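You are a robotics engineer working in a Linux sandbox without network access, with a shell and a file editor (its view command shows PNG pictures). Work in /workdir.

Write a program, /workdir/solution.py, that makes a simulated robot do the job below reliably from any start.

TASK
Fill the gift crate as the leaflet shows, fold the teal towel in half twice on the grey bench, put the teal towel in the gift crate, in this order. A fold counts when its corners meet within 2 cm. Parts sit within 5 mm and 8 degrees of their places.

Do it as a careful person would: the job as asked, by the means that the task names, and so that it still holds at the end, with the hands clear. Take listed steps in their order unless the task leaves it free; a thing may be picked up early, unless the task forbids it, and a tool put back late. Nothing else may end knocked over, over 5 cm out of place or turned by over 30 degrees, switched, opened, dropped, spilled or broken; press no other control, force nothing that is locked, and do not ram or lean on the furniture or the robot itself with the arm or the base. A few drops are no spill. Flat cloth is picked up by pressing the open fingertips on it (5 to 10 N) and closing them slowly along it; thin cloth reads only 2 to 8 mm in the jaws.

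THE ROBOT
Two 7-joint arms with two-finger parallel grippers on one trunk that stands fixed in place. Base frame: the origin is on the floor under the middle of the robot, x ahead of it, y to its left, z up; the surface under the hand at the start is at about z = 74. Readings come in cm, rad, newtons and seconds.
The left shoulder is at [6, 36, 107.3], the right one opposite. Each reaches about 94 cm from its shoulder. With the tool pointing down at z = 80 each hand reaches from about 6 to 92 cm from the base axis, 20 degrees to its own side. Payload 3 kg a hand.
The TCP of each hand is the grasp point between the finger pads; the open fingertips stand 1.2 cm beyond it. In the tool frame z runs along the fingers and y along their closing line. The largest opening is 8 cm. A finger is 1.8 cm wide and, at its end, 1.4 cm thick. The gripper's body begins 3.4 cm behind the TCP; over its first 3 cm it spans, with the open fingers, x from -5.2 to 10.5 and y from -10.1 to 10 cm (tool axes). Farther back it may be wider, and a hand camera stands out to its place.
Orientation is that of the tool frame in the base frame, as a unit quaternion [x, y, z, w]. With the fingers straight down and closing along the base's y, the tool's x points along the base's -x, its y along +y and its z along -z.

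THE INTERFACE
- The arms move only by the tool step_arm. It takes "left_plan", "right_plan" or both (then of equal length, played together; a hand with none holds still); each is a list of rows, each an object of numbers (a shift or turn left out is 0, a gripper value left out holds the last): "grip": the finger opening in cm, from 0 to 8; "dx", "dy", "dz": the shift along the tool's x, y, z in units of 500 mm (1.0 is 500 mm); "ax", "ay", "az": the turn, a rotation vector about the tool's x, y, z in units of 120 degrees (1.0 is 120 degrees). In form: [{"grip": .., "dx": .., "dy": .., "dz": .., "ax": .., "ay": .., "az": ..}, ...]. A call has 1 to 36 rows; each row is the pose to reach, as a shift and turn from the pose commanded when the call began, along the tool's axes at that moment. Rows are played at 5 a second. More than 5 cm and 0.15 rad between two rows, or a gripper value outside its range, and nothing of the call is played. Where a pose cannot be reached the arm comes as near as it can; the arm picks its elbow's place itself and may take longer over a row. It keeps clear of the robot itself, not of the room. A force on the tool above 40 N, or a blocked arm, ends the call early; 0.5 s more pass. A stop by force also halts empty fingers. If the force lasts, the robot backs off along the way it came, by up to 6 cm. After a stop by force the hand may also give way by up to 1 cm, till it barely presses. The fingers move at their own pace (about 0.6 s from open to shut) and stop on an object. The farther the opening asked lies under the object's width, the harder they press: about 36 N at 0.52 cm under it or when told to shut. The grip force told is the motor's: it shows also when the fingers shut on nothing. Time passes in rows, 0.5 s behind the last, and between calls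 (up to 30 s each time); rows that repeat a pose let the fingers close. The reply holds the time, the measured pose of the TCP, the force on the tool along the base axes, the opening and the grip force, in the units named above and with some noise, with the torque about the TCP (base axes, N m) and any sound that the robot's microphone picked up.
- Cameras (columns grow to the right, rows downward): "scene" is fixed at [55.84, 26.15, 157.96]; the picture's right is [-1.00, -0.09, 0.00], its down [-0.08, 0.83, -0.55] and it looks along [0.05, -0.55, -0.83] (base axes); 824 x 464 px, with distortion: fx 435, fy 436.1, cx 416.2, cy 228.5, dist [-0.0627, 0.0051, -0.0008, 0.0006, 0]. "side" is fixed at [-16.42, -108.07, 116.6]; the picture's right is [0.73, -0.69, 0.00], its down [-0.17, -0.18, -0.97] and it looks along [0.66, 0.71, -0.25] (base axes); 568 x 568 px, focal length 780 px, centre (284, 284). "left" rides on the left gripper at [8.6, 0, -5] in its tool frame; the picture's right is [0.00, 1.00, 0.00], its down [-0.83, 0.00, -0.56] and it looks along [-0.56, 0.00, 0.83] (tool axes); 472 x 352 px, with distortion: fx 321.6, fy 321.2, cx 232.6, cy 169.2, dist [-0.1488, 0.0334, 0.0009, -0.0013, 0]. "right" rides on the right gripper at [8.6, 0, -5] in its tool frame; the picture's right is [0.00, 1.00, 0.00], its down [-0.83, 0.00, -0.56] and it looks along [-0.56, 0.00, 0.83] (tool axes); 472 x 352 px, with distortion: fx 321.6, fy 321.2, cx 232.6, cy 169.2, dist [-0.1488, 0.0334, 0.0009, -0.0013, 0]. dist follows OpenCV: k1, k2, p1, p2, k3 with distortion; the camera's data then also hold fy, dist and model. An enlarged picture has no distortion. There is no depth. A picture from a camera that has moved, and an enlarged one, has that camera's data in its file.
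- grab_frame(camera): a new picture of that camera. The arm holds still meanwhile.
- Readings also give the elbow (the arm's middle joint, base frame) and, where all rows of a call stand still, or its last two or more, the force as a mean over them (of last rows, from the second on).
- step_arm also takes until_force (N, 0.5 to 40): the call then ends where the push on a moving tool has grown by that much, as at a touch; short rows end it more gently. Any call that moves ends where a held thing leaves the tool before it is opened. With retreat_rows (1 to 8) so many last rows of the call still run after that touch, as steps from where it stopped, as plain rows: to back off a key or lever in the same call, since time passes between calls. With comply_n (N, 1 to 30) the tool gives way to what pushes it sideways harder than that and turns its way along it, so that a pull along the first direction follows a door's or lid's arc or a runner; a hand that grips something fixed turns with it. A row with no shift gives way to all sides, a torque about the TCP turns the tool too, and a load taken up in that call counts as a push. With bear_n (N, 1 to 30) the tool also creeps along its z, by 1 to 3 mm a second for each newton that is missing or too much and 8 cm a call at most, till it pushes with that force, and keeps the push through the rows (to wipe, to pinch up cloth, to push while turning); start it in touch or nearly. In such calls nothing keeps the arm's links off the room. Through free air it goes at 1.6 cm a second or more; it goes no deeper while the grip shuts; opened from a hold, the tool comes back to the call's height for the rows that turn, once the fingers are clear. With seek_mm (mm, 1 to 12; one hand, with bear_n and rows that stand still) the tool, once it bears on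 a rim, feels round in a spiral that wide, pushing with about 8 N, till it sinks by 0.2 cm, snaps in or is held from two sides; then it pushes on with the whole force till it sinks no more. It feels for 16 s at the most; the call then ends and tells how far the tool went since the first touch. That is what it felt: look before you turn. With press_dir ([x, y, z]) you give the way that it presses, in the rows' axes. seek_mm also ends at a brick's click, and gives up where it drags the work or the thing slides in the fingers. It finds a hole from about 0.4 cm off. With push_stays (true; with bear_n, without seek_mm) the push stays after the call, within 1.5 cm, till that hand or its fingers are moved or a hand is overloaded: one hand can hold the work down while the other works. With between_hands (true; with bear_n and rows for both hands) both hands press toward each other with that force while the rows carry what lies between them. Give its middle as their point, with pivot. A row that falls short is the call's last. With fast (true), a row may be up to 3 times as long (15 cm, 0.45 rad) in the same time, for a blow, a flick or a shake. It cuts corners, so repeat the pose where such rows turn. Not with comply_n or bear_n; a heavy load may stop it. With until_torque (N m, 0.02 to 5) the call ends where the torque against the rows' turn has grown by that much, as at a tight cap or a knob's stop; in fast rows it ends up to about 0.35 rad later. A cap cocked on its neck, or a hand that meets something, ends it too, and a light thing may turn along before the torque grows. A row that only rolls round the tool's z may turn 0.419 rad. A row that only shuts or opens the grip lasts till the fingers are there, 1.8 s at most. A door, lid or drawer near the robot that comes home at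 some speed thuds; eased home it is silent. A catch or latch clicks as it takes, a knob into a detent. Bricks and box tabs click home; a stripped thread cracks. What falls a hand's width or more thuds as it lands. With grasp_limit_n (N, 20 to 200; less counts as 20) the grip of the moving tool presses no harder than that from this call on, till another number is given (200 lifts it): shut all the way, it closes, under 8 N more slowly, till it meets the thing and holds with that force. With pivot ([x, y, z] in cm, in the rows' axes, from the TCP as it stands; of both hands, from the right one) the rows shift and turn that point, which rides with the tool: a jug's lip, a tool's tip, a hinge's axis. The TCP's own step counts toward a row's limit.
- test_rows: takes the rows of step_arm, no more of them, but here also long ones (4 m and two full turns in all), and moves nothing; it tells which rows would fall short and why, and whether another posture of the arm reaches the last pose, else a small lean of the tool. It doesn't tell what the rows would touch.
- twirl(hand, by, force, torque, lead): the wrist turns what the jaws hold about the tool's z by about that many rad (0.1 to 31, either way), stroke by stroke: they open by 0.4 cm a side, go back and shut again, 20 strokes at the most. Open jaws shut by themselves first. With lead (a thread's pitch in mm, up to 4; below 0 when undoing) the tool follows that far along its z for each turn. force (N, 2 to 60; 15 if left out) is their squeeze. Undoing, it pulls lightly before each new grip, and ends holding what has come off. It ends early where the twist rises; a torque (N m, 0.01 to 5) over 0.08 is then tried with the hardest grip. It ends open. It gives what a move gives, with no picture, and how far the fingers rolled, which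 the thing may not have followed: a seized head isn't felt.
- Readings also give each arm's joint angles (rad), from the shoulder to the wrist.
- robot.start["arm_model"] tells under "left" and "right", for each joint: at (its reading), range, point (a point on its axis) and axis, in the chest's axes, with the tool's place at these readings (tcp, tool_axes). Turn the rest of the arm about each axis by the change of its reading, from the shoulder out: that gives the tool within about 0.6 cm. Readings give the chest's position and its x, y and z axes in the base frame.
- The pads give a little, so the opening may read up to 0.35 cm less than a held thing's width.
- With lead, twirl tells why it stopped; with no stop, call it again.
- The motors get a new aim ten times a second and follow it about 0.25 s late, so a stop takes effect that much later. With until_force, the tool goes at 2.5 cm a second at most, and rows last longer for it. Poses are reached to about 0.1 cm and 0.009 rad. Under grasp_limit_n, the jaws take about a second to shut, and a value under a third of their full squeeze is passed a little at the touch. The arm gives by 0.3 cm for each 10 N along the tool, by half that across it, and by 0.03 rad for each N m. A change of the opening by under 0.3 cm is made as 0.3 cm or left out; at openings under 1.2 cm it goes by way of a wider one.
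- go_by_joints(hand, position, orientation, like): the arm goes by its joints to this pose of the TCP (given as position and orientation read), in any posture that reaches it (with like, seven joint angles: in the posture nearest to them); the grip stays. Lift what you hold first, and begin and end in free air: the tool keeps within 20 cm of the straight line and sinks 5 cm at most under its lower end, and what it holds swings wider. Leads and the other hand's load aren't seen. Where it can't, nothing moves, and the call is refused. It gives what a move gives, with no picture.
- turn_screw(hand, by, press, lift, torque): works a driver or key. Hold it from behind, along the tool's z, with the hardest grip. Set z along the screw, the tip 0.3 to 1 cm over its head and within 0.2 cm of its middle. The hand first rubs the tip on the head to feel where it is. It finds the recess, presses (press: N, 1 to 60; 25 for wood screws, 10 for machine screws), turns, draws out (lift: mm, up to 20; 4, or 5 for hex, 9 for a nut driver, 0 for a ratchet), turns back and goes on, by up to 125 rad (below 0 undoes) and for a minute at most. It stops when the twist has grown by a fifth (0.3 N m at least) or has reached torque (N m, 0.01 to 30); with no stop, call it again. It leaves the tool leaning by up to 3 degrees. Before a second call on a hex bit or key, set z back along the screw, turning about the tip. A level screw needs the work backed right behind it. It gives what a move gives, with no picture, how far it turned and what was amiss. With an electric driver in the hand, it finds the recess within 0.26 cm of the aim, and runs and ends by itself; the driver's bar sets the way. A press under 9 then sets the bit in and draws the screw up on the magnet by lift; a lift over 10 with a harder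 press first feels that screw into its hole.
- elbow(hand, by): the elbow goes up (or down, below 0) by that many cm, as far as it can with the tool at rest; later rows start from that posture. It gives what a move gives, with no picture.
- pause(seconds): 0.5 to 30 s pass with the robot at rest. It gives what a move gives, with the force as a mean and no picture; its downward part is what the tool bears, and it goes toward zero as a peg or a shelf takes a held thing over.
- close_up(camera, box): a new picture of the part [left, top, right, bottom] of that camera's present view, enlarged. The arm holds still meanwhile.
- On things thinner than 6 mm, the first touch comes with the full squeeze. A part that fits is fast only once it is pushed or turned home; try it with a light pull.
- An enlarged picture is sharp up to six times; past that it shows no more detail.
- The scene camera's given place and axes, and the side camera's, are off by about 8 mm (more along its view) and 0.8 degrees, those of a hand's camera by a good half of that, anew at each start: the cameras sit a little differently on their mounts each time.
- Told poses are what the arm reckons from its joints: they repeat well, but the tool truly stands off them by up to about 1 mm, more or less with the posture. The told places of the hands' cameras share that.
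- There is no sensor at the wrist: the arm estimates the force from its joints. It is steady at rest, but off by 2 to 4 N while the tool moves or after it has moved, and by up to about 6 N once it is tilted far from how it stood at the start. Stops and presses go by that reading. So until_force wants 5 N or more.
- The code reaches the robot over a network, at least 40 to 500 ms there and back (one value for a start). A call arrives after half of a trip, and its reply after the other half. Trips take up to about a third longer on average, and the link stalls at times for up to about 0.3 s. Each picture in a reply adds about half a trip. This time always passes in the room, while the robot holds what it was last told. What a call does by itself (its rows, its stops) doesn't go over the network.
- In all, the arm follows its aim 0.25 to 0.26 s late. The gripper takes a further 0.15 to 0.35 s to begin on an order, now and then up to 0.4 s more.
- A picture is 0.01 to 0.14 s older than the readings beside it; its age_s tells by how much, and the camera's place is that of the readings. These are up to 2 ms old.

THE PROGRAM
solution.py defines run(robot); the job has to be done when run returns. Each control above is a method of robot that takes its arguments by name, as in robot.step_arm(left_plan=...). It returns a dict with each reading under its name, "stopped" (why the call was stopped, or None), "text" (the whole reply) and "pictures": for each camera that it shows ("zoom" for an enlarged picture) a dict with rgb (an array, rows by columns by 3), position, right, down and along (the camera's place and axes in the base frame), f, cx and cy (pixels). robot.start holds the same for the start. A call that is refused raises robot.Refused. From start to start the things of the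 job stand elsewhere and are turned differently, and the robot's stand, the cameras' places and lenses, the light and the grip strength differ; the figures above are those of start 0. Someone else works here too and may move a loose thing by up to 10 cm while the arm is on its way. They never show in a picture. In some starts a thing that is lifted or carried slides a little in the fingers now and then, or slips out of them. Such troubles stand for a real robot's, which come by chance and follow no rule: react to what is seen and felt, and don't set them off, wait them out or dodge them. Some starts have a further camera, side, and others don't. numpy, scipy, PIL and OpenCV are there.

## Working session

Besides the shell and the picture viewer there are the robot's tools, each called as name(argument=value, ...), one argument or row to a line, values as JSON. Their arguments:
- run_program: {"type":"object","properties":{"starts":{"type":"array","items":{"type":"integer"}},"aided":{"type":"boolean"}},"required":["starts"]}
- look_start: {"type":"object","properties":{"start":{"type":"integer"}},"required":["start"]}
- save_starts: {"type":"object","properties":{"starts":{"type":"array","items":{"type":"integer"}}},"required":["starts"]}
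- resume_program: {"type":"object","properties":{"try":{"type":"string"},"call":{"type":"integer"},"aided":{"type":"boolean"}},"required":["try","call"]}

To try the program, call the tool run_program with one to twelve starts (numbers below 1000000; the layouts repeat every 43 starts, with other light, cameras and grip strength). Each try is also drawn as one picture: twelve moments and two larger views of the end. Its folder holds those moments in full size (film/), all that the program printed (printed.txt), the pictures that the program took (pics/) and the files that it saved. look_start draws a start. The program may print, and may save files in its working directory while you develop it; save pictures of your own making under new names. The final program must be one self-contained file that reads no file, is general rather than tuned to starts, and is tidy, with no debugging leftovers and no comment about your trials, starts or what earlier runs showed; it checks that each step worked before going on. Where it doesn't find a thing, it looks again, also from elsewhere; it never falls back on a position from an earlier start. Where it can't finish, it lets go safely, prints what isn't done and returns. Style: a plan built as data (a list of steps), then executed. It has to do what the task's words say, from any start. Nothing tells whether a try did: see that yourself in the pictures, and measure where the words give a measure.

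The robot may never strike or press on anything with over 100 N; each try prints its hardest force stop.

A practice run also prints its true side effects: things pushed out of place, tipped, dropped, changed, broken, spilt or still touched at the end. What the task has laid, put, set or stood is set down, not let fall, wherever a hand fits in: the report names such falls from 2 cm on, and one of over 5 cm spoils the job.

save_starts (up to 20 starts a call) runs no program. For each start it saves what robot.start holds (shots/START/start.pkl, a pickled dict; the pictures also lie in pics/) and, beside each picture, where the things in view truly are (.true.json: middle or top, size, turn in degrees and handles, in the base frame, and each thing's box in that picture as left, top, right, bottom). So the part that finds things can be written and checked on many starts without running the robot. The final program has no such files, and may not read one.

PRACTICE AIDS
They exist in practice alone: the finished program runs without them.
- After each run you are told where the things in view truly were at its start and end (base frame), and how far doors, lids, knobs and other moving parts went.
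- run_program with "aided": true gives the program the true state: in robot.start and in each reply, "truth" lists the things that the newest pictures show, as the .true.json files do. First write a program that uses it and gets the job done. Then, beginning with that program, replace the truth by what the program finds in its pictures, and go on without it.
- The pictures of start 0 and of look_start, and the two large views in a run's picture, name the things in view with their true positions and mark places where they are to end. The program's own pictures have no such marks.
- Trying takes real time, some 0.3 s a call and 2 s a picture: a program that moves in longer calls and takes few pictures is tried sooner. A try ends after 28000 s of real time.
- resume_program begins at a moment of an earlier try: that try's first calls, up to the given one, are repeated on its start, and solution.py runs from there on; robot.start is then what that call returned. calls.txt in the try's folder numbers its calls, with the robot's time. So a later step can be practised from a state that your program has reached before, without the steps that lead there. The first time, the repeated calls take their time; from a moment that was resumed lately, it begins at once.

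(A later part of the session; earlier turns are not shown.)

```bash
cd /workdir && cat src/a_core.py src/c_arms.py
```

```text
"""Fills the gift crate, folds the teal towel twice and lays it in the crate.

Lengths are in cm, angles in degrees, and poses are 4 x 4 matrices in the base frame.
"""
from collections import namedtuple
from functools import lru_cache
from itertools import combinations, permutations, product

import cv2
import numpy as np
from scipy.spatial.transform import Rotation

BENCH_Z = 74.0
HANDS = ("left", "right")
SHOULDER = {"left": np.array([6.0, 36.0, 107.3]), "right": np.array([6.0, -36.0, 107.3])}
UP = np.array([0.0, 0.0, 1.0])
FINGERS_DOWN = np.diag([-1.0, 1.0, -1.0])
TIP = 1.2                                   # fingertips beyond the TCP
LENS = np.array([8.6, 0.0, -5.0])           # hand camera, tool frame


class Failed(Exception):
    """A step cannot be finished."""


# ---------------------------------------------------------------- geometry

def unit(v):
    v = np.asarray(v, float)
    return v / np.maximum(np.linalg.norm(v, axis=-1, keepdims=True), 1e-9)


def length(v):
    return float(np.linalg.norm(v))


def wrap(angle, period=360.0):
    return (angle + period / 2) % period - period / 2


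def bearing(v):
    return float(np.degrees(np.arctan2(v[1], v[0])))


def heading(angle):
    return np.array([np.cos(np.radians(angle)), np.sin(np.radians(angle))])


def spin(vector):
    """Rotation matrix of a rotation vector in rad."""
    return cv2.Rodrigues(np.asarray(vector, float))[0]


def spin_vector(matrix):
    return Rotation.from_matrix(matrix).as_rotvec()


def about(axis, angle):
    return spin(np.eye(3)["xyz".index(axis)] * np.radians(angle))


def pose(position=(0, 0, 0), axes=np.eye(3)):
    out = np.eye(4)
    out[:3, :3], out[:3, 3] = axes, position
    return out


def standing(xy, z, yaw):
    return pose([xy[0], xy[1], z], about("z", yaw))


def tool_axes(yaw, pitch=0.0, roll=0.0):
    """Fingers down with the camera looking toward yaw; pitch leans the fingers that way."""
    return about("z", yaw) @ about("y", -pitch) @ about("x", roll) @ FINGERS_DOWN


def shifted(frame, shift):
    return pose(frame[:3, 3] + shift, frame[:3, :3])


def at_height(frame, z):
    return shifted(frame, UP * (z - frame[2, 3]))


def apply(frame, points):
    return np.asarray(points, float) @ frame[:3, :3].T + frame[:3, 3]


def apply_each(frames, points):
    return points @ frames[:, :3, :3].transpose(0, 2, 1) + frames[:, None, :3, 3]


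def invert(frame):
    return pose(-frame[:3, :3].T @ frame[:3, 3], frame[:3, :3].T)


def yaw_of(frame):
    return bearing(frame[:3, 0])


def tilt_of(frame):
    return float(np.degrees(np.arccos(np.clip(frame[2, 2], -1, 1))))


# ---------------------------------------------------------------- shapes of the things

Solid = namedtuple("Solid", "round centre half colour bevel")


def box(x, y, z, colour):
    span = np.sort(np.array([x, y, z], float), axis=1)
    return Solid(False, span.mean(1), (span[:, 1] - span[:, 0]) / 2, colour, 0.0)


def cylinder(radius, z, colour, bevel=0.0, at=(0.0, 0.0)):
    return Solid(True, np.array([*at, (z[0] + z[1]) / 2]),
                 np.array([radius, radius, (z[1] - z[0]) / 2]), colour, bevel)


def carton(thick, wide, tall, colour):
    return [box((-thick / 2, thick / 2), (-wide / 2, wide / 2), (0, tall), colour)]


def bottle(colour):
    return [cylinder(1.6, (0, 5.5), colour, 0.25), cylinder(1.6, (5.5, 7.15), colour, 0.9),
            cylinder(1.1, (7.15, 8.8), "cap", 0.15)]


class Body:
    """A rigid thing made of boxes and cylinders; its origin is the middle of its underside."""

    def __init__(self, name, solids, frame=None, rims=()):
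        self.name, self.solids, self.pose, self.rims = name, solids, frame, list(rims)
        self.round = solids[0].round
        self.half = solids[0].half
        self.height = max(s.centre[2] + s.half[2] for s in solids)

    def at(self, frame):
        return Body(self.name, self.solids, frame, self.rims)

    @property
    def middle(self):
        return apply(self.pose, UP * self.height / 2)

    def turned(self, axes):
        """The pose after a turn about the middle, given in the body's own axes."""
        return self.pose @ pose(UP * self.height / 2, axes) @ pose(-UP * self.height / 2)

    def distance(self, points):
        """Signed distance of the points from the surface."""
        local = apply(invert(self.pose), points)
        nearest = np.inf
        for solid in self.solids:
            p = np.abs(local - solid.centre)
            if solid.round:
                q = np.stack([np.hypot(p[..., 0], p[..., 1]), p[..., 2]], -1) - solid.half[1:]
            else:
                q = p - solid.half
            outside = np.linalg.norm(np.maximum(q, 0), axis=-1)
            nearest = np.minimum(nearest, outside + np.minimum(q.max(-1), 0))
        return nearest


# name: solids, place in the crate (x toward the card slot, y to the left), place in the holder
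Part = namedtuple("Part", "solids seat stock")
PARTS = {
    "gift card": Part(carton(0.3, 6.0, 9.0, "orange"), (16.6, 0.0, 2.8), (14.8, 0.0)),
    "hand cream jar": Part([cylinder(2.2, (0, 4.4), "pink", 0.25)], (12.48, -7.4, 1.0), (-12.9, 2.7)),
    "lotion bottle": Part(bottle("white"), (12.48, -1.7, 1.0), (3.8, 3.2)),
    "body wash bottle": Part(bottle("black"), (12.48, 3.2, 1.0), (9.5, 0.0)),
    "shampoo bottle": Part(bottle("green"), (12.48, 8.1, 1.0), (3.8, -3.2)),
    "nail brush carton": Part(carton(2.0, 5.6, 5.2, "blue"), (6.47, -7.1, 1.0), (-7.1, -2.5)),
    "lip balm": Part([cylinder(0.95, (0, 6.6), "red", 0.15)], (6.47, 1.7, 1.0), (-12.9, -4.0)),
    "scent roller": Part([cylinder(0.95, (0, 8.0), "purple", 0.15)], (6.47, -1.9, 1.0), (-7.1, 4.2)),
    "soap carton": Part(carton(2.2, 5.8, 6.2, "yellow"), (6.47, 7.0, 1.0), (-1.9, 0.0)),
}
CARD = "gift card"
SEAM = {"hand cream jar": 1.1, "lip balm": 2.05, "scent roller": 2.0}       # below the top
CRATE_FLOOR, INSERT_TOP, CRATE_TOP = 0.6, 3.0, 5.0
BAY = np.array([[-16.7, -10.5], [3.7, 10.5]])       # the towel's compartment
HOLDER_FLOOR, HOLDER_TOP = 0.4, 1.6


def pocket(part, xy, z, play, colour):
    """The rim of the pocket that takes the part."""
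    foot = part.solids[0]
    return Solid(foot.round, np.array([*xy, z]), (foot.half + play) * (1, 1, 0), colour, 0.0)


def make_crate():
    walls = (0, CRATE_TOP)
    solids = [box((-17.3, 15.9), (-11.1, 11.1), (0, CRATE_FLOOR), "wood"),
              box((-17.3, 15.9), (-11.1, -10.5), walls, "wood"),
              box((-17.3, 15.9), (10.5, 11.1), walls, "wood"),
              box((-17.3, -16.7), (-11.1, 11.1), walls, "wood"),
              box((15.3, 15.9), (-11.1, 11.1), walls, "wood"),
              box((15.9, 17.3), (-4.0, 4.0), walls, "wood"),
              box((3.7, 4.27), (-10.5, 10.5), (0, 3.6), "wood"),
              box((4.27, 15.3), (-10.5, 10.5), (0, INSERT_TOP), "insert")]
    rims = [pocket(part, part.seat[:2], 2.76, 0.08, "insert") for name, part in PARTS.items() if name != CARD]
    return Body("gift crate", solids, rims=rims)


def make_holder():
    solids = [box((-15.85, 15.85), (-5.8, 5.8), (0, HOLDER_TOP), "holder"),
              box((13.85, 15.85), (-5.8, 5.8), (0, 3.4), "holder")]
    rims = [pocket(part, part.stock, HOLDER_TOP, 0.2, "holder") for name, part in PARTS.items() if name != CARD]
    return Body("holder", solids, rims=rims)


def make_hand(opening, frame=np.eye(4), slack=0.0):
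    solids = [box((-2.2, 2.2), (-10.1, 10.1), (-5.0, -3.4), "hand"),
              box((-3.2, 3.2), (-10.1, 10.1), (-11.0, -5.0), "hand"),
              box((-5.7, -3.2), (-2.0, 2.0), (-9.2, -4.6), "hand"),
              box((7.2, 11.8), (-1.8, 1.8), (-10.0, -5.2), "hand"),
              box((-4.5, 4.5), (-4.5, 4.5), (-20.0, -11.0), "hand")]
    for side, (z, thick) in product((-1, 1), (((-0.2, TIP), 1.45), ((-1.5, -0.2), 2.0), ((-3.4, -1.5), 2.8))):
        solids.append(box((-0.9, 0.9), (side * opening / 2, side * (opening / 2 + thick)), z, "hand"))
    if slack:
        solids = [s._replace(half=s.half + slack) for s in solids[5:]]
    return Body("hand", solids, frame)


@lru_cache(None)
def hand_skin(opening):
    """Points on the faces of the hand that can lead a move, in the tool frame."""
    points = []
    for solid in make_hand(opening).solids:
        step = 0.45 if solid.half[0] < 1 else 1.0 if solid.centre[2] > -11 else 1.8
        axes = [np.linspace(-h, h, int(np.ceil(2 * h / step)) + 1) for h in solid.half]
        grid = np.stack(np.meshgrid(*axes), -1).reshape(-1, 3)
        leading = np.isclose(np.abs(grid[:, 0]), solid.half[0]) | np.isclose(grid[:, 2], solid.half[2])
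        points.append(grid[leading] + solid.centre)
    return np.vstack(points)


@lru_cache(None)
def skin_of(name):
    """Evenly spread points on a thing's surface with their normals, areas and colours."""
    body = make_crate() if name == "gift crate" else Body(name, PARTS[name].solids)
    step = 2.2 if name == "gift crate" else 0.33 * (body.half[1] * body.height) ** 0.4
    patches = []

    def spread(half):
        count = max(1, round(2 * half / step))
        return (np.arange(count) * 2 + 1 - count) * half / count, 2 * half / count

    for solid in body.solids:
        (xs, dx), (ys, dy), (zs, dz) = (spread(half) for half in solid.half)
        if solid.round:
            arcs, arc = spread(np.pi * solid.half[0])
            ring = [np.append(heading(np.degrees(a / solid.half[0])), 0) for a in arcs]
            found = [(out * solid.half[0] + UP * z, out, arc * dz) for out, z in product(ring, zs)]
            found += [(np.array([x, y, end * solid.half[2]]), UP * end, dx * dy)
                      for x, y, end in product(xs, ys, (-1, 1)) if np.hypot(x, y) < solid.half[0]]
        else:
            found = []
            for axis, end in product(range(3), (-1, 1)):
                spans = [[end * solid.half[k]] if k == axis else span for k, span in enumerate((xs, ys, zs))]
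                area = dx * dy * dz / (dx, dy, dz)[axis]
                found += [(np.array(point), np.eye(3)[axis] * end, area) for point in product(*spans)]
        patches += [(point + solid.centre, normal, area, solid.colour) for point, normal, area in found]
    points, normals, areas, colours = (np.array(column) for column in zip(*patches))
    bare = body.at(np.eye(4)).distance(points + 0.05 * normals) > 0.02
    if name == "gift crate":
        bare &= normals[:, 2] > 0.5
    return points[bare], normals[bare], areas[bare], colours[bare]


def hit_depth(solid, origin, rays):
    """How far each ray goes until it meets the solid (body frame)."""
    origin = origin - solid.centre
    with np.errstate(all="ignore"):
        a, b = (-solid.half - origin) / rays, (solid.half - origin) / rays
        near, far = np.minimum(a, b), np.maximum(a, b)
        if solid.round:
            square, along = (rays[:, :2] ** 2).sum(1), rays[:, :2] @ origin[:2]
            root = np.sqrt(along ** 2 - square * (origin[:2] @ origin[:2] - solid.half[0] ** 2))
            near[:, :2], far[:, :2] = ((-along - root) / square)[:, None], ((root - along) / square)[:, None]
        enter, leave = near.max(1), far.min(1)
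        return np.where((enter < leave) & (enter > 0), enter, np.inf)


def cast(bodies, origin, rays):
    """Depth, colour name and body number (-1: the bench) of what each ray meets first."""
    depth = np.where(rays[:, 2] < -1e-6, (BENCH_Z - origin[2]) / np.minimum(rays[:, 2], -1e-6), 1e3)
    colour, owner = np.full(len(rays), "bench", "U8"), np.full(len(rays), -1)
    for number, body in enumerate(bodies):
        start, local = apply(invert(body.pose), origin), rays @ body.pose[:3, :3]
        for solid in body.solids:
            way = solid.centre - start
            near = np.flatnonzero((local @ way) ** 2 > way @ way - solid.half @ solid.half)
            if len(near):
                hit = hit_depth(solid, start, local[near])
                first = hit < depth[near]
                near = near[first]
                depth[near], colour[near], owner[near] = hit[first], solid.colour, number
    return depth, colour, owner


# ---------------------------------------------------------------- the arms

ROW_SHIFT, ROW_TURN, MOST_ROWS = 4.0, 0.13, 36
WRIST_RANGE = 145.0
SAFE_Z = BENCH_Z + 17.0                     # an empty hand clears everything from here up


def azimuth(hand, position):
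    return bearing(np.asarray(position)[:2] - SHOULDER[hand][:2])


def twist(hand, tools):
    """The yaw of the tool poses, counted from the direction in which the arm reaches."""
    way, axes = tools[..., :2, 3] - SHOULDER[hand][:2], tools[..., :3, :3] @ FINGERS_DOWN
    yaw = np.arctan2(axes[..., 1, 0] - axes[..., 0, 1], axes[..., 0, 0] + axes[..., 1, 1])
    return wrap(np.degrees(yaw - np.arctan2(way[..., 1], way[..., 0])))


def wrist(hand, tools):
    """Where the wrist is for the tool poses: it stands off the tool's axis toward the shoulder."""
    fingers = tools[..., :3, 2]
    flange = tools[..., :3, 3] - 20.7 * fingers
    way = flange - SHOULDER[hand]
    return flange - 8.8 * unit(way - (way * fingers).sum(-1, keepdims=True) * fingers)


def spare_reach(hand, tools):
    """How much farther the arm could stretch at the tool poses; below 0 it cannot get there."""
    spare = 71.9 - np.linalg.norm(wrist(hand, tools) - SHOULDER[hand], axis=-1)
    return np.where(np.abs(twist(hand, tools)) > WRIST_RANGE, -10.0, spare)


def coordinates(hand, tool):
    """Position, lean as a rotation vector, and yaw on the side that the wrist can turn to."""
    axis = np.cross(-UP, tool[:3, 2])
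    lean = unit(axis) * np.arctan2(length(axis), -tool[2, 2])
    return np.r_[tool[:3, 3], lean, azimuth(hand, tool[:3, 3]) + twist(hand, tool)]


def between(hand, start, goal, count):
    """So many poses on the way to the goal, which is the last."""
    steps = np.linspace(coordinates(hand, start), coordinates(hand, goal), count + 1)[1:]
    return [pose(x[:3], spin(x[3:6]) @ tool_axes(x[6])) for x in steps]


def row_count(hand, start, goal, shift, turn):
    step = coordinates(hand, goal) - coordinates(hand, start)
    swing = np.hypot(length(step[3:6]), np.radians(step[6]))
    return max(1, int(np.ceil(max(length(step[:3]) / shift, swing / turn))))


def viewpoint(hand, target, distance, turn=0.0, steepest=-20):
    """A tool pose from which the hand's camera sees the target, as steeply as the reach allows."""
    for pitch in range(steepest, 31, 10):
        axes = tool_axes(azimuth(hand, target) + turn, pitch)
        frame = pose(target - axes @ (unit([-0.48, 0, 0.88]) * distance + LENS), axes)
        if spare_reach(hand, frame) > 2.5:
            break
    return at_height(frame, max(frame[2, 3], SAFE_Z + 3))


class Arms:
    """Moves the hands along lists of (pose, opening) and keeps the newest readings."""

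    def __init__(self, robot):
        self.robot, self.readings = robot, dict(robot.start)

    def call(self, control, **arguments):
        reply = getattr(self.robot, control)(**arguments)
        self.readings.update(reply)
        return reply

    def pose(self, hand):
        axes = Rotation.from_quat(self.readings[hand + "_orientation"]).as_matrix()
        return pose(self.readings[hand + "_position"], axes)

    def width(self, hand):
        return self.readings[hand + "_width"]

    def force(self, hand):
        return np.array(self.readings[hand + "_wrist_force"])

    @staticmethod
    def rows(start, path):
        rows = []
        for frame, opening in path:
            step = invert(start) @ frame
            numbers = np.r_[step[:3, 3] / 50, spin_vector(step[:3, :3]) / np.radians(120)]
            row = dict(zip(("dx", "dy", "dz", "ax", "ay", "az"), numbers.tolist()))
            if opening is not None:
                row["grip"] = float(np.clip(opening, 0, 8))
            rows.append(row)
        return rows

    def paths(self, goals, opening=None, shift=ROW_SHIFT, turn=ROW_TURN):
        """Cuts the hands' equally long lists of goals into short rows that run in step."""
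        paths = {hand: [] for hand in goals}
        for leg in range(len(next(iter(goals.values())))):
            ends = {hand: (frames[leg - 1] if leg else self.pose(hand), frames[leg]) for hand, frames in goals.items()}
            count = max(row_count(hand, *pair, shift, turn) for hand, pair in ends.items())
            for hand, pair in ends.items():
                paths[hand] += [(frame, opening) for frame in between(hand, *pair, count)]
        return paths

    def play(self, paths, starts=None, **options):
        """Returns None if all rows were played, else why not."""
        starts = starts or {hand: self.pose(hand) for hand in paths}
        for first in range(0, len(next(iter(paths.values()))), MOST_ROWS):
            part = {hand: path[first:first + MOST_ROWS] for hand, path in paths.items()}
            plans = {hand + "_plan": self.rows(starts[hand], path) for hand, path in part.items()}
            reply = self.call("step_arm", **plans, **options)
            if reply["stopped"] or "out of reach" in reply["text"]:
                return reply["stopped"] or "out of reach"
            starts = {hand: path[-1][0] for hand, path in part.items()}
        return None

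    def move(self, hand, *frames, opening=None, shift=ROW_SHIFT, **options):
        return self.play(self.paths({hand: frames}, opening, shift), **options)

    def can_reach(self, goals):
        paths = self.paths(goals, shift=40.0, turn=1.2)
        reply = self.robot.test_rows(**{hand + "_plan": self.rows(self.pose(hand), path)
                                        for hand, path in paths.items()})
        return not any("fall short" in key for key in reply)

    def route(self, hand, goal, z=SAFE_Z, start=None):
        """Up, across and down."""
        start = self.pose(hand) if start is None else start
        rise = [at_height(start, z)] if start[2, 3] < z - 0.5 else []
        over = [at_height(goal, z)] if goal[2, 3] < z - 0.5 else []
        return rise + over + [goal]

    def travel(self, hand, goal, opening=None, z=SAFE_Z):
        """Takes the hand to a pose in free air; returns whether it got there."""
        if self.pose(hand)[2, 3] < z - 3:
            self.move(hand, at_height(self.pose(hand), z))
        if self.move(hand, *self.route(hand, goal, z), opening=opening) == "out of reach":
            try:
                self.call("go_by_joints", hand=hand, position=goal[:3, 3].tolist(),
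                          orientation=Rotation.from_matrix(goal[:3, :3]).as_quat().tolist())
            except self.robot.Refused:
                return False
        return length(self.pose(hand)[:3, 3] - goal[:3, 3]) < 1.0

    def grip(self, hand, opening):
        self.play({hand: [(self.pose(hand), opening)]})


def other(hand):
    return HANDS[1 - HANDS.index(hand)]
```

```bash
cd /workdir && cat src/d_world.py src/z_run.py dev/hook.py dev/drop.py
```

```text
# ---------------------------------------------------------------- what stands where

SEARCH_LEVELS = (0.0, HOLDER_FLOOR, 1.0, HOLDER_TOP, INSERT_TOP)


class World:
    """The things on the bench as they were last seen, and the ways of looking for them."""

    def __init__(self, arms):
        self.arms, self.cameras = arms, {hand: Camera() for hand in HANDS}
        self.crate, self.holder = make_crate(), make_holder()
        self.parts = {name: Body(name, part.solids) for name, part in PARTS.items()}
        self.packed, self.misses, self.packer = set(), [], None

    def bodies(self, but=None):
        things = (self.crate, self.holder, *self.parts.values())
        return [body for body in things if body.pose is not None and not (but and body.name == but.name)]

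    def bench(self):
        """A frame under the crate's middle whose x points to the back of the bench."""
        yaw, place = yaw_of(self.crate.pose), self.crate.pose[:3, 3]
        yaw += 180 * (abs(wrap(yaw - bearing(place))) > 90)
        if self.holder.pose is not None:
            yaw += wrap(yaw_of(self.holder.pose) - yaw, 180) / 2
        return standing(place, BENCH_Z, yaw)

    def leaflet(self):
        """A leaning board in front of where the leaflet stands, behind the crate and the holder."""
        bench = self.bench()
        back = max(apply(invert(bench) @ body.pose, [(-end, 0, 0), (end, 0, 0)])[:, 0].max()
                   for body, end in ((self.crate, 17.3), (self.holder, 16.0)) if body.pose is not None)
        board = box((0, 20), (-62, 28), (0, 33), "bench")
        return Body("leaflet", [board], bench @ pose((back + 3.0, 0, 0), about("y", 36)))

    def on_bench(self, origin, rays):
        """Which rays meet the part of the bench where the job's things can be."""
        hits = origin + rays * (BENCH_Z - origin[2]) / np.minimum(rays[:, 2:], -1e-3)
        x, y, _ = apply(invert(self.bench()), hits).T
        return (np.abs(x) < 34) & (np.abs(y) < 65)

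    def seat(self, part):
        return self.crate.pose @ pose(PARTS[part.name].seat)

    def is_seated(self, part):
        off = invert(self.seat(part)) @ part.pose
        turned = 0 if part.round else abs(wrap(yaw_of(off), 180))
        return length(off[:2, 3]) < 0.6 and abs(off[2, 3]) < 0.45 and max(tilt_of(off), turned) < 7

    def note(self, part):
        """Parts in their places ride with the crate from now on."""
        self.packed.discard(part.name)
        if self.is_seated(part):
            self.packed.add(part.name)
            part.pose = self.seat(part)

    def put_crate(self, frame):
        self.crate.pose = frame
        for name in self.packed:
            self.parts[name].pose = self.seat(self.parts[name])

    def park(self, hand):
        """Takes the open hand up and out of the other's way."""
        y = min(self.crate.pose[1, 3] + 54, 46) if hand == "left" else -46
        goal = pose((44, y, 111), tool_axes(0))
        if length((self.arms.pose(hand) - goal)[:3, 3]) > 3:
            self.arms.travel(hand, goal, 8)

    # ------------------------------------------------------------ looking

    def look(self, hand):
        picture = self.arms.call("grab_frame", camera=hand)["pictures"][hand]
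        return View(picture, self.cameras[hand], self.arms.pose(hand), self.arms.width(hand))

    def look_around(self, hand, target, distance, turns, steepest=-20):
        views = []
        for turn in turns:
            self.arms.travel(hand, viewpoint(hand, target, distance, turn, steepest))
            views.append(self.look(hand))
        return views

    def survey(self):
        """Finds the crate, the holder and the parts."""
        for reach, side, pitch in ((44, 22, -8), (46, 16, 15), (34, 30, -20)):
            views = []
            for hand, y in zip(HANDS, (side, -side)):
                self.arms.travel(hand, pose((reach, y, 114), tool_axes(0, pitch)), 8)
                views.append(self.look(hand))
            if self.find_crate(views):
                middle = apply(self.bench(), (0, -11, 0))
                self.packer = min(HANDS, key=lambda hand: length(middle - SHOULDER[hand]))
                self.park(other(self.packer))
                if self.calibrate(self.packer, views):
                    break
        else:
            raise Failed("the crate was not found")
        self.take_stock()

    def find_crate(self, views):
        found = search(self.crate, views, [], lambda origin, rays: 1, [0.0], False)
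        if found and found[0][1] > 50 * len(views):
            self.put_crate(found[0][0])
            return True
        return False

    def calibrate(self, hand, earlier=()):
        """Learns how the hand's camera sits on its mount from views of the crate."""
        camera, middle = self.cameras[hand], self.crate.pose[:3, 3] + UP * 3
        views = self.look_around(hand, middle, 38, (-65, 0, 65))
        views += self.look_around(hand, apply(self.bench(), (0, -16, 4)), 42, (35, -35)) * (hand == self.packer)
        earlier = [view for view in earlier if view.camera is camera]
        for chosen in (views + earlier, views):
            camera.mount = np.zeros(6)
            share = align(self.crate, chosen, self.bodies(self.crate), freedom(self.crate.pose),
                          (2, 1, 0.5, 0.25, 0.25), camera)
            self.put_crate(self.crate.pose)
            camera.calibrated = share > 0.65
            if camera.calibrated or not self.find_crate(views):
                break
        return camera.calibrated

    def follow_crate(self, views):
        """Brings the crate's pose up to date if it is near where it was."""
        crate = self.crate.at(self.crate.pose)
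        share = align(crate, views, self.bodies(crate), freedom(crate.pose, slide=0.5, turn=0.03))
        if share > 0.4:
            self.put_crate(crate.pose)
        return share > 0.4

    def relocate_crate(self, hand):
        for distance, turns in ((40, (-30, 30)), (52, (-50, 0, 50))):
            views = self.look_around(hand, self.crate.pose[:3, 3], distance, turns)
            if self.follow_crate(views) or (self.find_crate(views) and self.follow_crate(views)):
                return views
        raise Failed("the crate was not found again")

    def find_holder(self, views):
        """Tries the poses that pairs of parts in their pockets would give the holder."""
        loose = [part for part in self.parts.values() if part.pose is not None and part.name not in self.packed]
        stock = np.array([(*PARTS[part.name].stock, 0) for part in loose])
        seen = np.array([(*part.pose[:2, 3], BENCH_Z) for part in loose])
        guesses = []
        for a, b in combinations(range(len(loose)), 2):
            axes = about("z", bearing(seen[b] - seen[a]) - bearing(stock[b] - stock[a]))
            frame = pose((seen[a] + seen[b] - axes @ (stock[a] + stock[b])) / 2, axes)
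            guesses.append((np.minimum(np.linalg.norm(apply(frame, stock) - seen, axis=1), 1.5).sum(), frame))
        frames = [frame for _, frame in sorted(guesses, key=lambda guess: guess[0])[:2]]
        best = 0.3
        for frame in frames + [self.holder.pose] * (self.holder.pose is not None):
            holder = self.holder.at(frame)
            share = align(holder, views, self.bodies(holder), freedom(frame, slide=0.7, turn=0.05))
            if share > best:
                best, self.holder.pose = share, holder.pose

    def take_stock(self):
        """Finds the parts that stand to the right of the crate; the least colourful ones come last."""
        views = self.look_around(self.packer, apply(self.bench(), (0, -22, 4)), 42, (-35, 35))
        order = sorted(self.parts.values(), key=lambda part: {"black": 1, "white": 2}.get(part.solids[0].colour, 0))
        for part in order:
            self.find(part, views, False)
        self.find_holder(views)
        for part in order:
            if part.pose is None or self.stand(part, views) < 0.35:
                self.locate(part)

    def levels(self, part):
        """The heights on which the part can rest where it is, the likeliest first."""
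        foot = np.append(part.middle[:2], BENCH_Z + 0.3)
        if self.crate.distance(foot) < 0 or length((self.seat(part) - part.pose)[:2, 3]) < 1:
            return PARTS[part.name].seat[2], CRATE_FLOOR, INSERT_TOP
        if self.holder.pose is None or self.holder.distance(foot) < 0:
            return HOLDER_FLOOR, HOLDER_TOP
        return 0.0,

    def stand(self, part, views):
        """Aligns a part that is known to stand upright."""
        part.pose = standing(part.middle, BENCH_Z + self.levels(part)[0], yaw_of(part.pose))
        return align(part, views, self.bodies(part), freedom(part.pose))

    def settle(self, part, views):
        """Aligns the part freely, and rests it on a level if it all but stands or lies there."""
        others = self.bodies(part)
        share = align(part, views, others, freedom(part.pose, 1.0, 1.0, 0.2, 0.2), (0.8, 0.4, 0.2, 0.2))
        up, middle, best = part.pose[2, :3], part.middle, share - 0.1
        sides = [UP, -UP, unit(up * (1, 1, 0))] if part.round else [*np.eye(3), *-np.eye(3)]
        side = max(sides, key=lambda side: side @ up)
        axes = Rotation.align_vectors([UP], [part.pose[:3, :3] @ side])[0].as_matrix() @ part.pose[:3, :3]
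        rise = length(side * (*part.half[:2], part.height / 2))
        for level in self.levels(part) if side @ up > 0.985 else ():
            lift = BENCH_Z + level + rise - middle[2]
            resting = part.at(pose(middle + UP * lift, axes) @ pose(-UP * part.height / 2))
            fit = align(resting, views, others, freedom(resting.pose), (0.4, 0.2)) if abs(lift) < 1.1 else 0.0
            if fit - 0.05 * abs(lift) > best:
                best, share, part.pose = fit - 0.05 * abs(lift), fit, resting.pose
        return share

    def find(self, part, views, tumbled):
        """Searches the views for the part; a tumbled one may lie in any way."""
        others, best, tried = self.bodies(part), 0.0, []
        found = search(part, views, others, self.on_bench, SEARCH_LEVELS[:5 if tumbled else 2], tumbled)
        for frame, score in found:
            if score < 0.4 * found[0][1] or any(np.abs(frame - old)[:3, 2:].max() < 0.25 for old in tried):
                continue
            tried.append(frame)
            trial = part.at(frame)
            share = self.settle(trial, views) if tumbled else self.stand(trial, views)
            turn = upturn(trial, views, others) if tumbled and len(part.solids) == 1 else 0
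            if turn:
                trial.pose = trial.turned(about("x", turn))
                share = self.settle(trial, views)
            colours, cover = agreement(trial, views, others)
            quality = share ** 2 * (colours + 0.4) * cover ** 0.5
            if share > 0.35 and quality > best:
                best, part.pose = quality, trial.pose
        if best:
            self.note(part)
        return best > 0

    def confirm(self, part, views):
        """Refines the part's pose and says whether it still is where it was."""
        trial = part.at(part.pose)
        share = align(trial, views, self.bodies(part), freedom(part.pose, slide=0.3, turn=0.06))
        if share < 0.5 or length(trial.middle - part.middle) > 0.8:
            return False
        part.pose = trial.pose
        return True

    def locate(self, part):
        """Looks for the part round its last place, then farther off, and checks its neighbours too."""
        bench = self.bench()
        near = apply(bench, (0, -22, 3)) if part.pose is None else np.append(part.middle[:2], BENCH_Z + 3)
        elsewhere = [apply(bench, (x, y, 2)) for x, y in ((0, -26), (-4, 0), (0, 24), (0, -46), (16, -12))]
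        self.packed.discard(part.name)
        for spot, distance in [(near, 32)] + [(spot, 46) for spot in elsewhere]:
            for _ in range(2):
                views = self.look_around(self.packer, spot, distance, (-60, 60), 0)
                views += self.look_around(self.packer, spot, distance, (0,))
                self.review(views, part)
                if not self.find(part, views, True):
                    break
                if distance < 40 and length(part.middle - spot) < 9:
                    return
                spot, distance = part.middle, 32
        raise Failed(f"the {part.name} was not found")

    def review(self, views, sought):
        """Checks the other things that the views show."""
        def shown(body):
            return sum(len(visible_edges(view, body, self.bodies(body))[0]) for view in views)

        if shown(self.crate) > 300 and not self.follow_crate(views):
            self.relocate_crate(self.packer)
        for part in self.parts.values():
            if part is not sought and part.pose is not None and part.name not in self.packed:
                if shown(part) > 30 and not self.confirm(part, views):
                    self.find(part, views, True)
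        self.find_holder(views)


# ---------------------------------------------------------------- the plan

Step = namedtuple("Step", "goal action arguments")
PLAN = [
    Step("find the things", World.survey, ()),
    *(Step(f"put the {name} in its place", pack, (name,)) for name in PARTS),
    Step("check the filled crate", check_packing, ()),
]


def run(robot):
    world = World(Arms(robot))
    for number, step in enumerate(PLAN):
        try:
            step.action(world, *step.arguments)
        except (Failed, robot.Refused) as trouble:
            print(f"Stopped: {trouble}. Not done: " + "; ".join(left.goal for left in PLAN[number:]))
            break
    for hand in HANDS:
        world.park(hand)


# ---- dev hook
import pickle,time,traceback
np.set_printoptions(suppress=True,precision=2,linewidth=170)
NAMES={'gift card':'gift card','hand cream jar':'hand cream jar','lotion bottle':'small lotion bottle','body wash bottle':'small body wash bottle','shampoo bottle':'small shampoo bottle','nail brush carton':'nail brush carton','scent roller':'scent roller','lip balm':'lip balm','soap carton':'guest soap carton','gift crate':'gift crate','holder':'toiletries holder'}
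TR=[];LOG=[];TRUTH={};CTX={'t':0,'n':0,'tag':[]}
def say(*a): TR.append('%d|%.0f '%(CTX['n'],CTX['t'])+' '.join(str(x) for x in a))
def _wrap(owner,name,after=None,tag=True):
    g=globals(); old=getattr(owner,name) if owner else g[name]
    def new(*a,**k):
        if tag: CTX['tag'].append(name)
        try: r=old(*a,**k)
        finally:
            if tag: CTX['tag'].pop()
        if after: after(r,*a,**k)
        return r
    if owner: setattr(owner,name,new)
    else: g[name]=new
def _call(r,s,control,**k):
    CTX['n']+=1; CTX['t']=r.get('time',CTX['t'])
    for t in r.get('truth') or []:
        if 'top' not in t: TRUTH[t['name']]=t
    if r.get('stopped') and 'as much' not in r['stopped']: say('  STOP',CTX['tag'][-1:],r['stopped'][:110],*[(r[h+'_position'],r[h+'_elbow'],r[h+'_wrist_force']) for h in HANDS if h+'_plan' in k and 'seek_mm' not in k and 'left the' not in r['stopped']])
    if 'out of reach' in r.get('text',''): say('  SHORT',CTX['tag'][-1:])
    if 'seek_mm' in k: say('  SEEK',(r['stopped'] or '')[:80])
_wrap(Arms,'call',_call,False)
def _look(v,w,h): CTX['w']=w; LOG.append(dict(cam=h,tag='/'.join(CTX['tag']),pic=v.picture,T=dict(TRUTH),tool=v.tool,w=w.arms.width(h),t=CTX['t'],n=CTX['n'],mount=v.camera.mount.copy(),poses={b.name:b.pose.copy() for b in w.bodies()}))
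_wrap(World,'look',_look,False)
def err(b):
    t=TRUTH.get(NAMES[b.name])
    return 'err %s tilt %.0f/%.0f'%(b.middle-t['centre'],tilt_of(b.pose),t['tilt']) if t and b.pose is not None else 'tilt %.0f'%tilt_of(b.pose) if b.pose is not None else None
def _plan(mv,w,rl,p,held=None,may=True):
    if mv.hold is not None:
        f=lambda F:'tw%d l%d'%(twist(w.packer,F@mv.hold),np.degrees(np.arccos(min(1,-(F@mv.hold)[2,2]))))
        say(p.name[:9],'c%.1f w%.1f'%(mv.cost,mv.width),mv.hold[:3,3]-UP*p.height,f(mv.start),f(mv.goal),('direct' if mv.direct else 'REST')+' REPLAN'*bool(held),'dz%.1f'%(mv.goal[2,3]-w.seat(p)[2,3]))
_wrap(None,'plan_move',_plan)
_wrap(World,'locate',lambda r,w,p:say('  LOCATED',p.name[:9],'crate xy',apply(invert(w.crate.pose),p.middle),'axis',p.pose[:3,2]@w.crate.pose[:3,:3],err(p),'packed'*(p.name in w.packed),'LOG',len(LOG)))
_wrap(World,'relocate_crate',lambda r,w,h:say('  RELOCATED crate'))
_wrap(World,'confirm',lambda r,w,p,v:r or say('  unconfirmed',CTX['tag'][-1:],p.name[:9],err(p),'LOG',len(LOG)),False)
_wrap(World,'take_stock',lambda r,w:say('stock',w.packer,'worst',max((length(b.middle[:2]-TRUTH[NAMES[b.name]]['centre'][:2]),b.name) for b in w.bodies()) if TRUTH else ''))
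_wrap(None,'measure_hold',lambda r,w,p,h,v:(length((r-h)[:3,3])>.4 or abs(r-h)[:3,:3].max()>.04) and say('  hold changed',(r-h)[:3,3],'%.0f deg'%(abs(r-h)[:3,:3].max()*57),err(p)))
_wrap(None,'bring',lambda r,w,rl,p,mv,h:r or say('  LOST',p.name[:9],w.arms.width(w.packer)))
_wrap(None,'pick_up',lambda r,w,p,mv:r is None and say('  not picked'))
_cr=Arms.can_reach
def can_reach(s,goals):
    r=_cr(s,goals)
    if not r: say('  cannot reach',s.robot.test_rows(**{h+'_plan':s.rows(s.pose(h),p) for h,p in s.paths(goals,shift=40.,turn=1.2).items()})['text'][:260].replace('\n',' '))
    return r
Arms.can_reach=can_reach
#EXTRA
_run=run
def run(robot):
    for t in robot.start.get('truth') or []:
        if 'top' not in t: TRUTH[t['name']]=t
    try: _run(robot)
    except Exception: say(traceback.format_exc()); print(traceback.format_exc()[-300:])
    finally:
        say('end'); open('trace.txt','w').write('\n'.join(TR)+'\n'); pickle.dump(LOG,open('log.pkl','wb'))
_mv=Arms.move; _br=bring; DR={}
def bring(world,relief,part,move,hold):
    if 'rng' not in DR: DR['rng']=np.random.default_rng(int(abs(world.arms.robot.start['left_position'][0])*100)); DR['who']=set(DR['rng'].choice(list(PARTS)[1:],NDROP,replace=False))
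    DR['now']=part.name in DR['who']; DR['who'].discard(part.name); DR['w']=move.width
    return _br(world,relief,part,move,hold)
def _move(s,hand,*frames,**k):
    if DR.get('now') and len(frames)>2:
        DR['now']=False; P=s.paths({hand:frames},None,3.2)[hand]; n=max(1,int(len(P)*DR['rng'].uniform(.0,.75)))
        say('  DROP at',n,'of',len(P)); s.play({hand:P[:n]+[(f,min(8,DR['w']+1)) for f,_ in P[n:n+3]]}); s.grip(hand,0); return 'dropped'
    return _mv(s,hand,*frames,**k)
Arms.move=_move
NDROP=3
```

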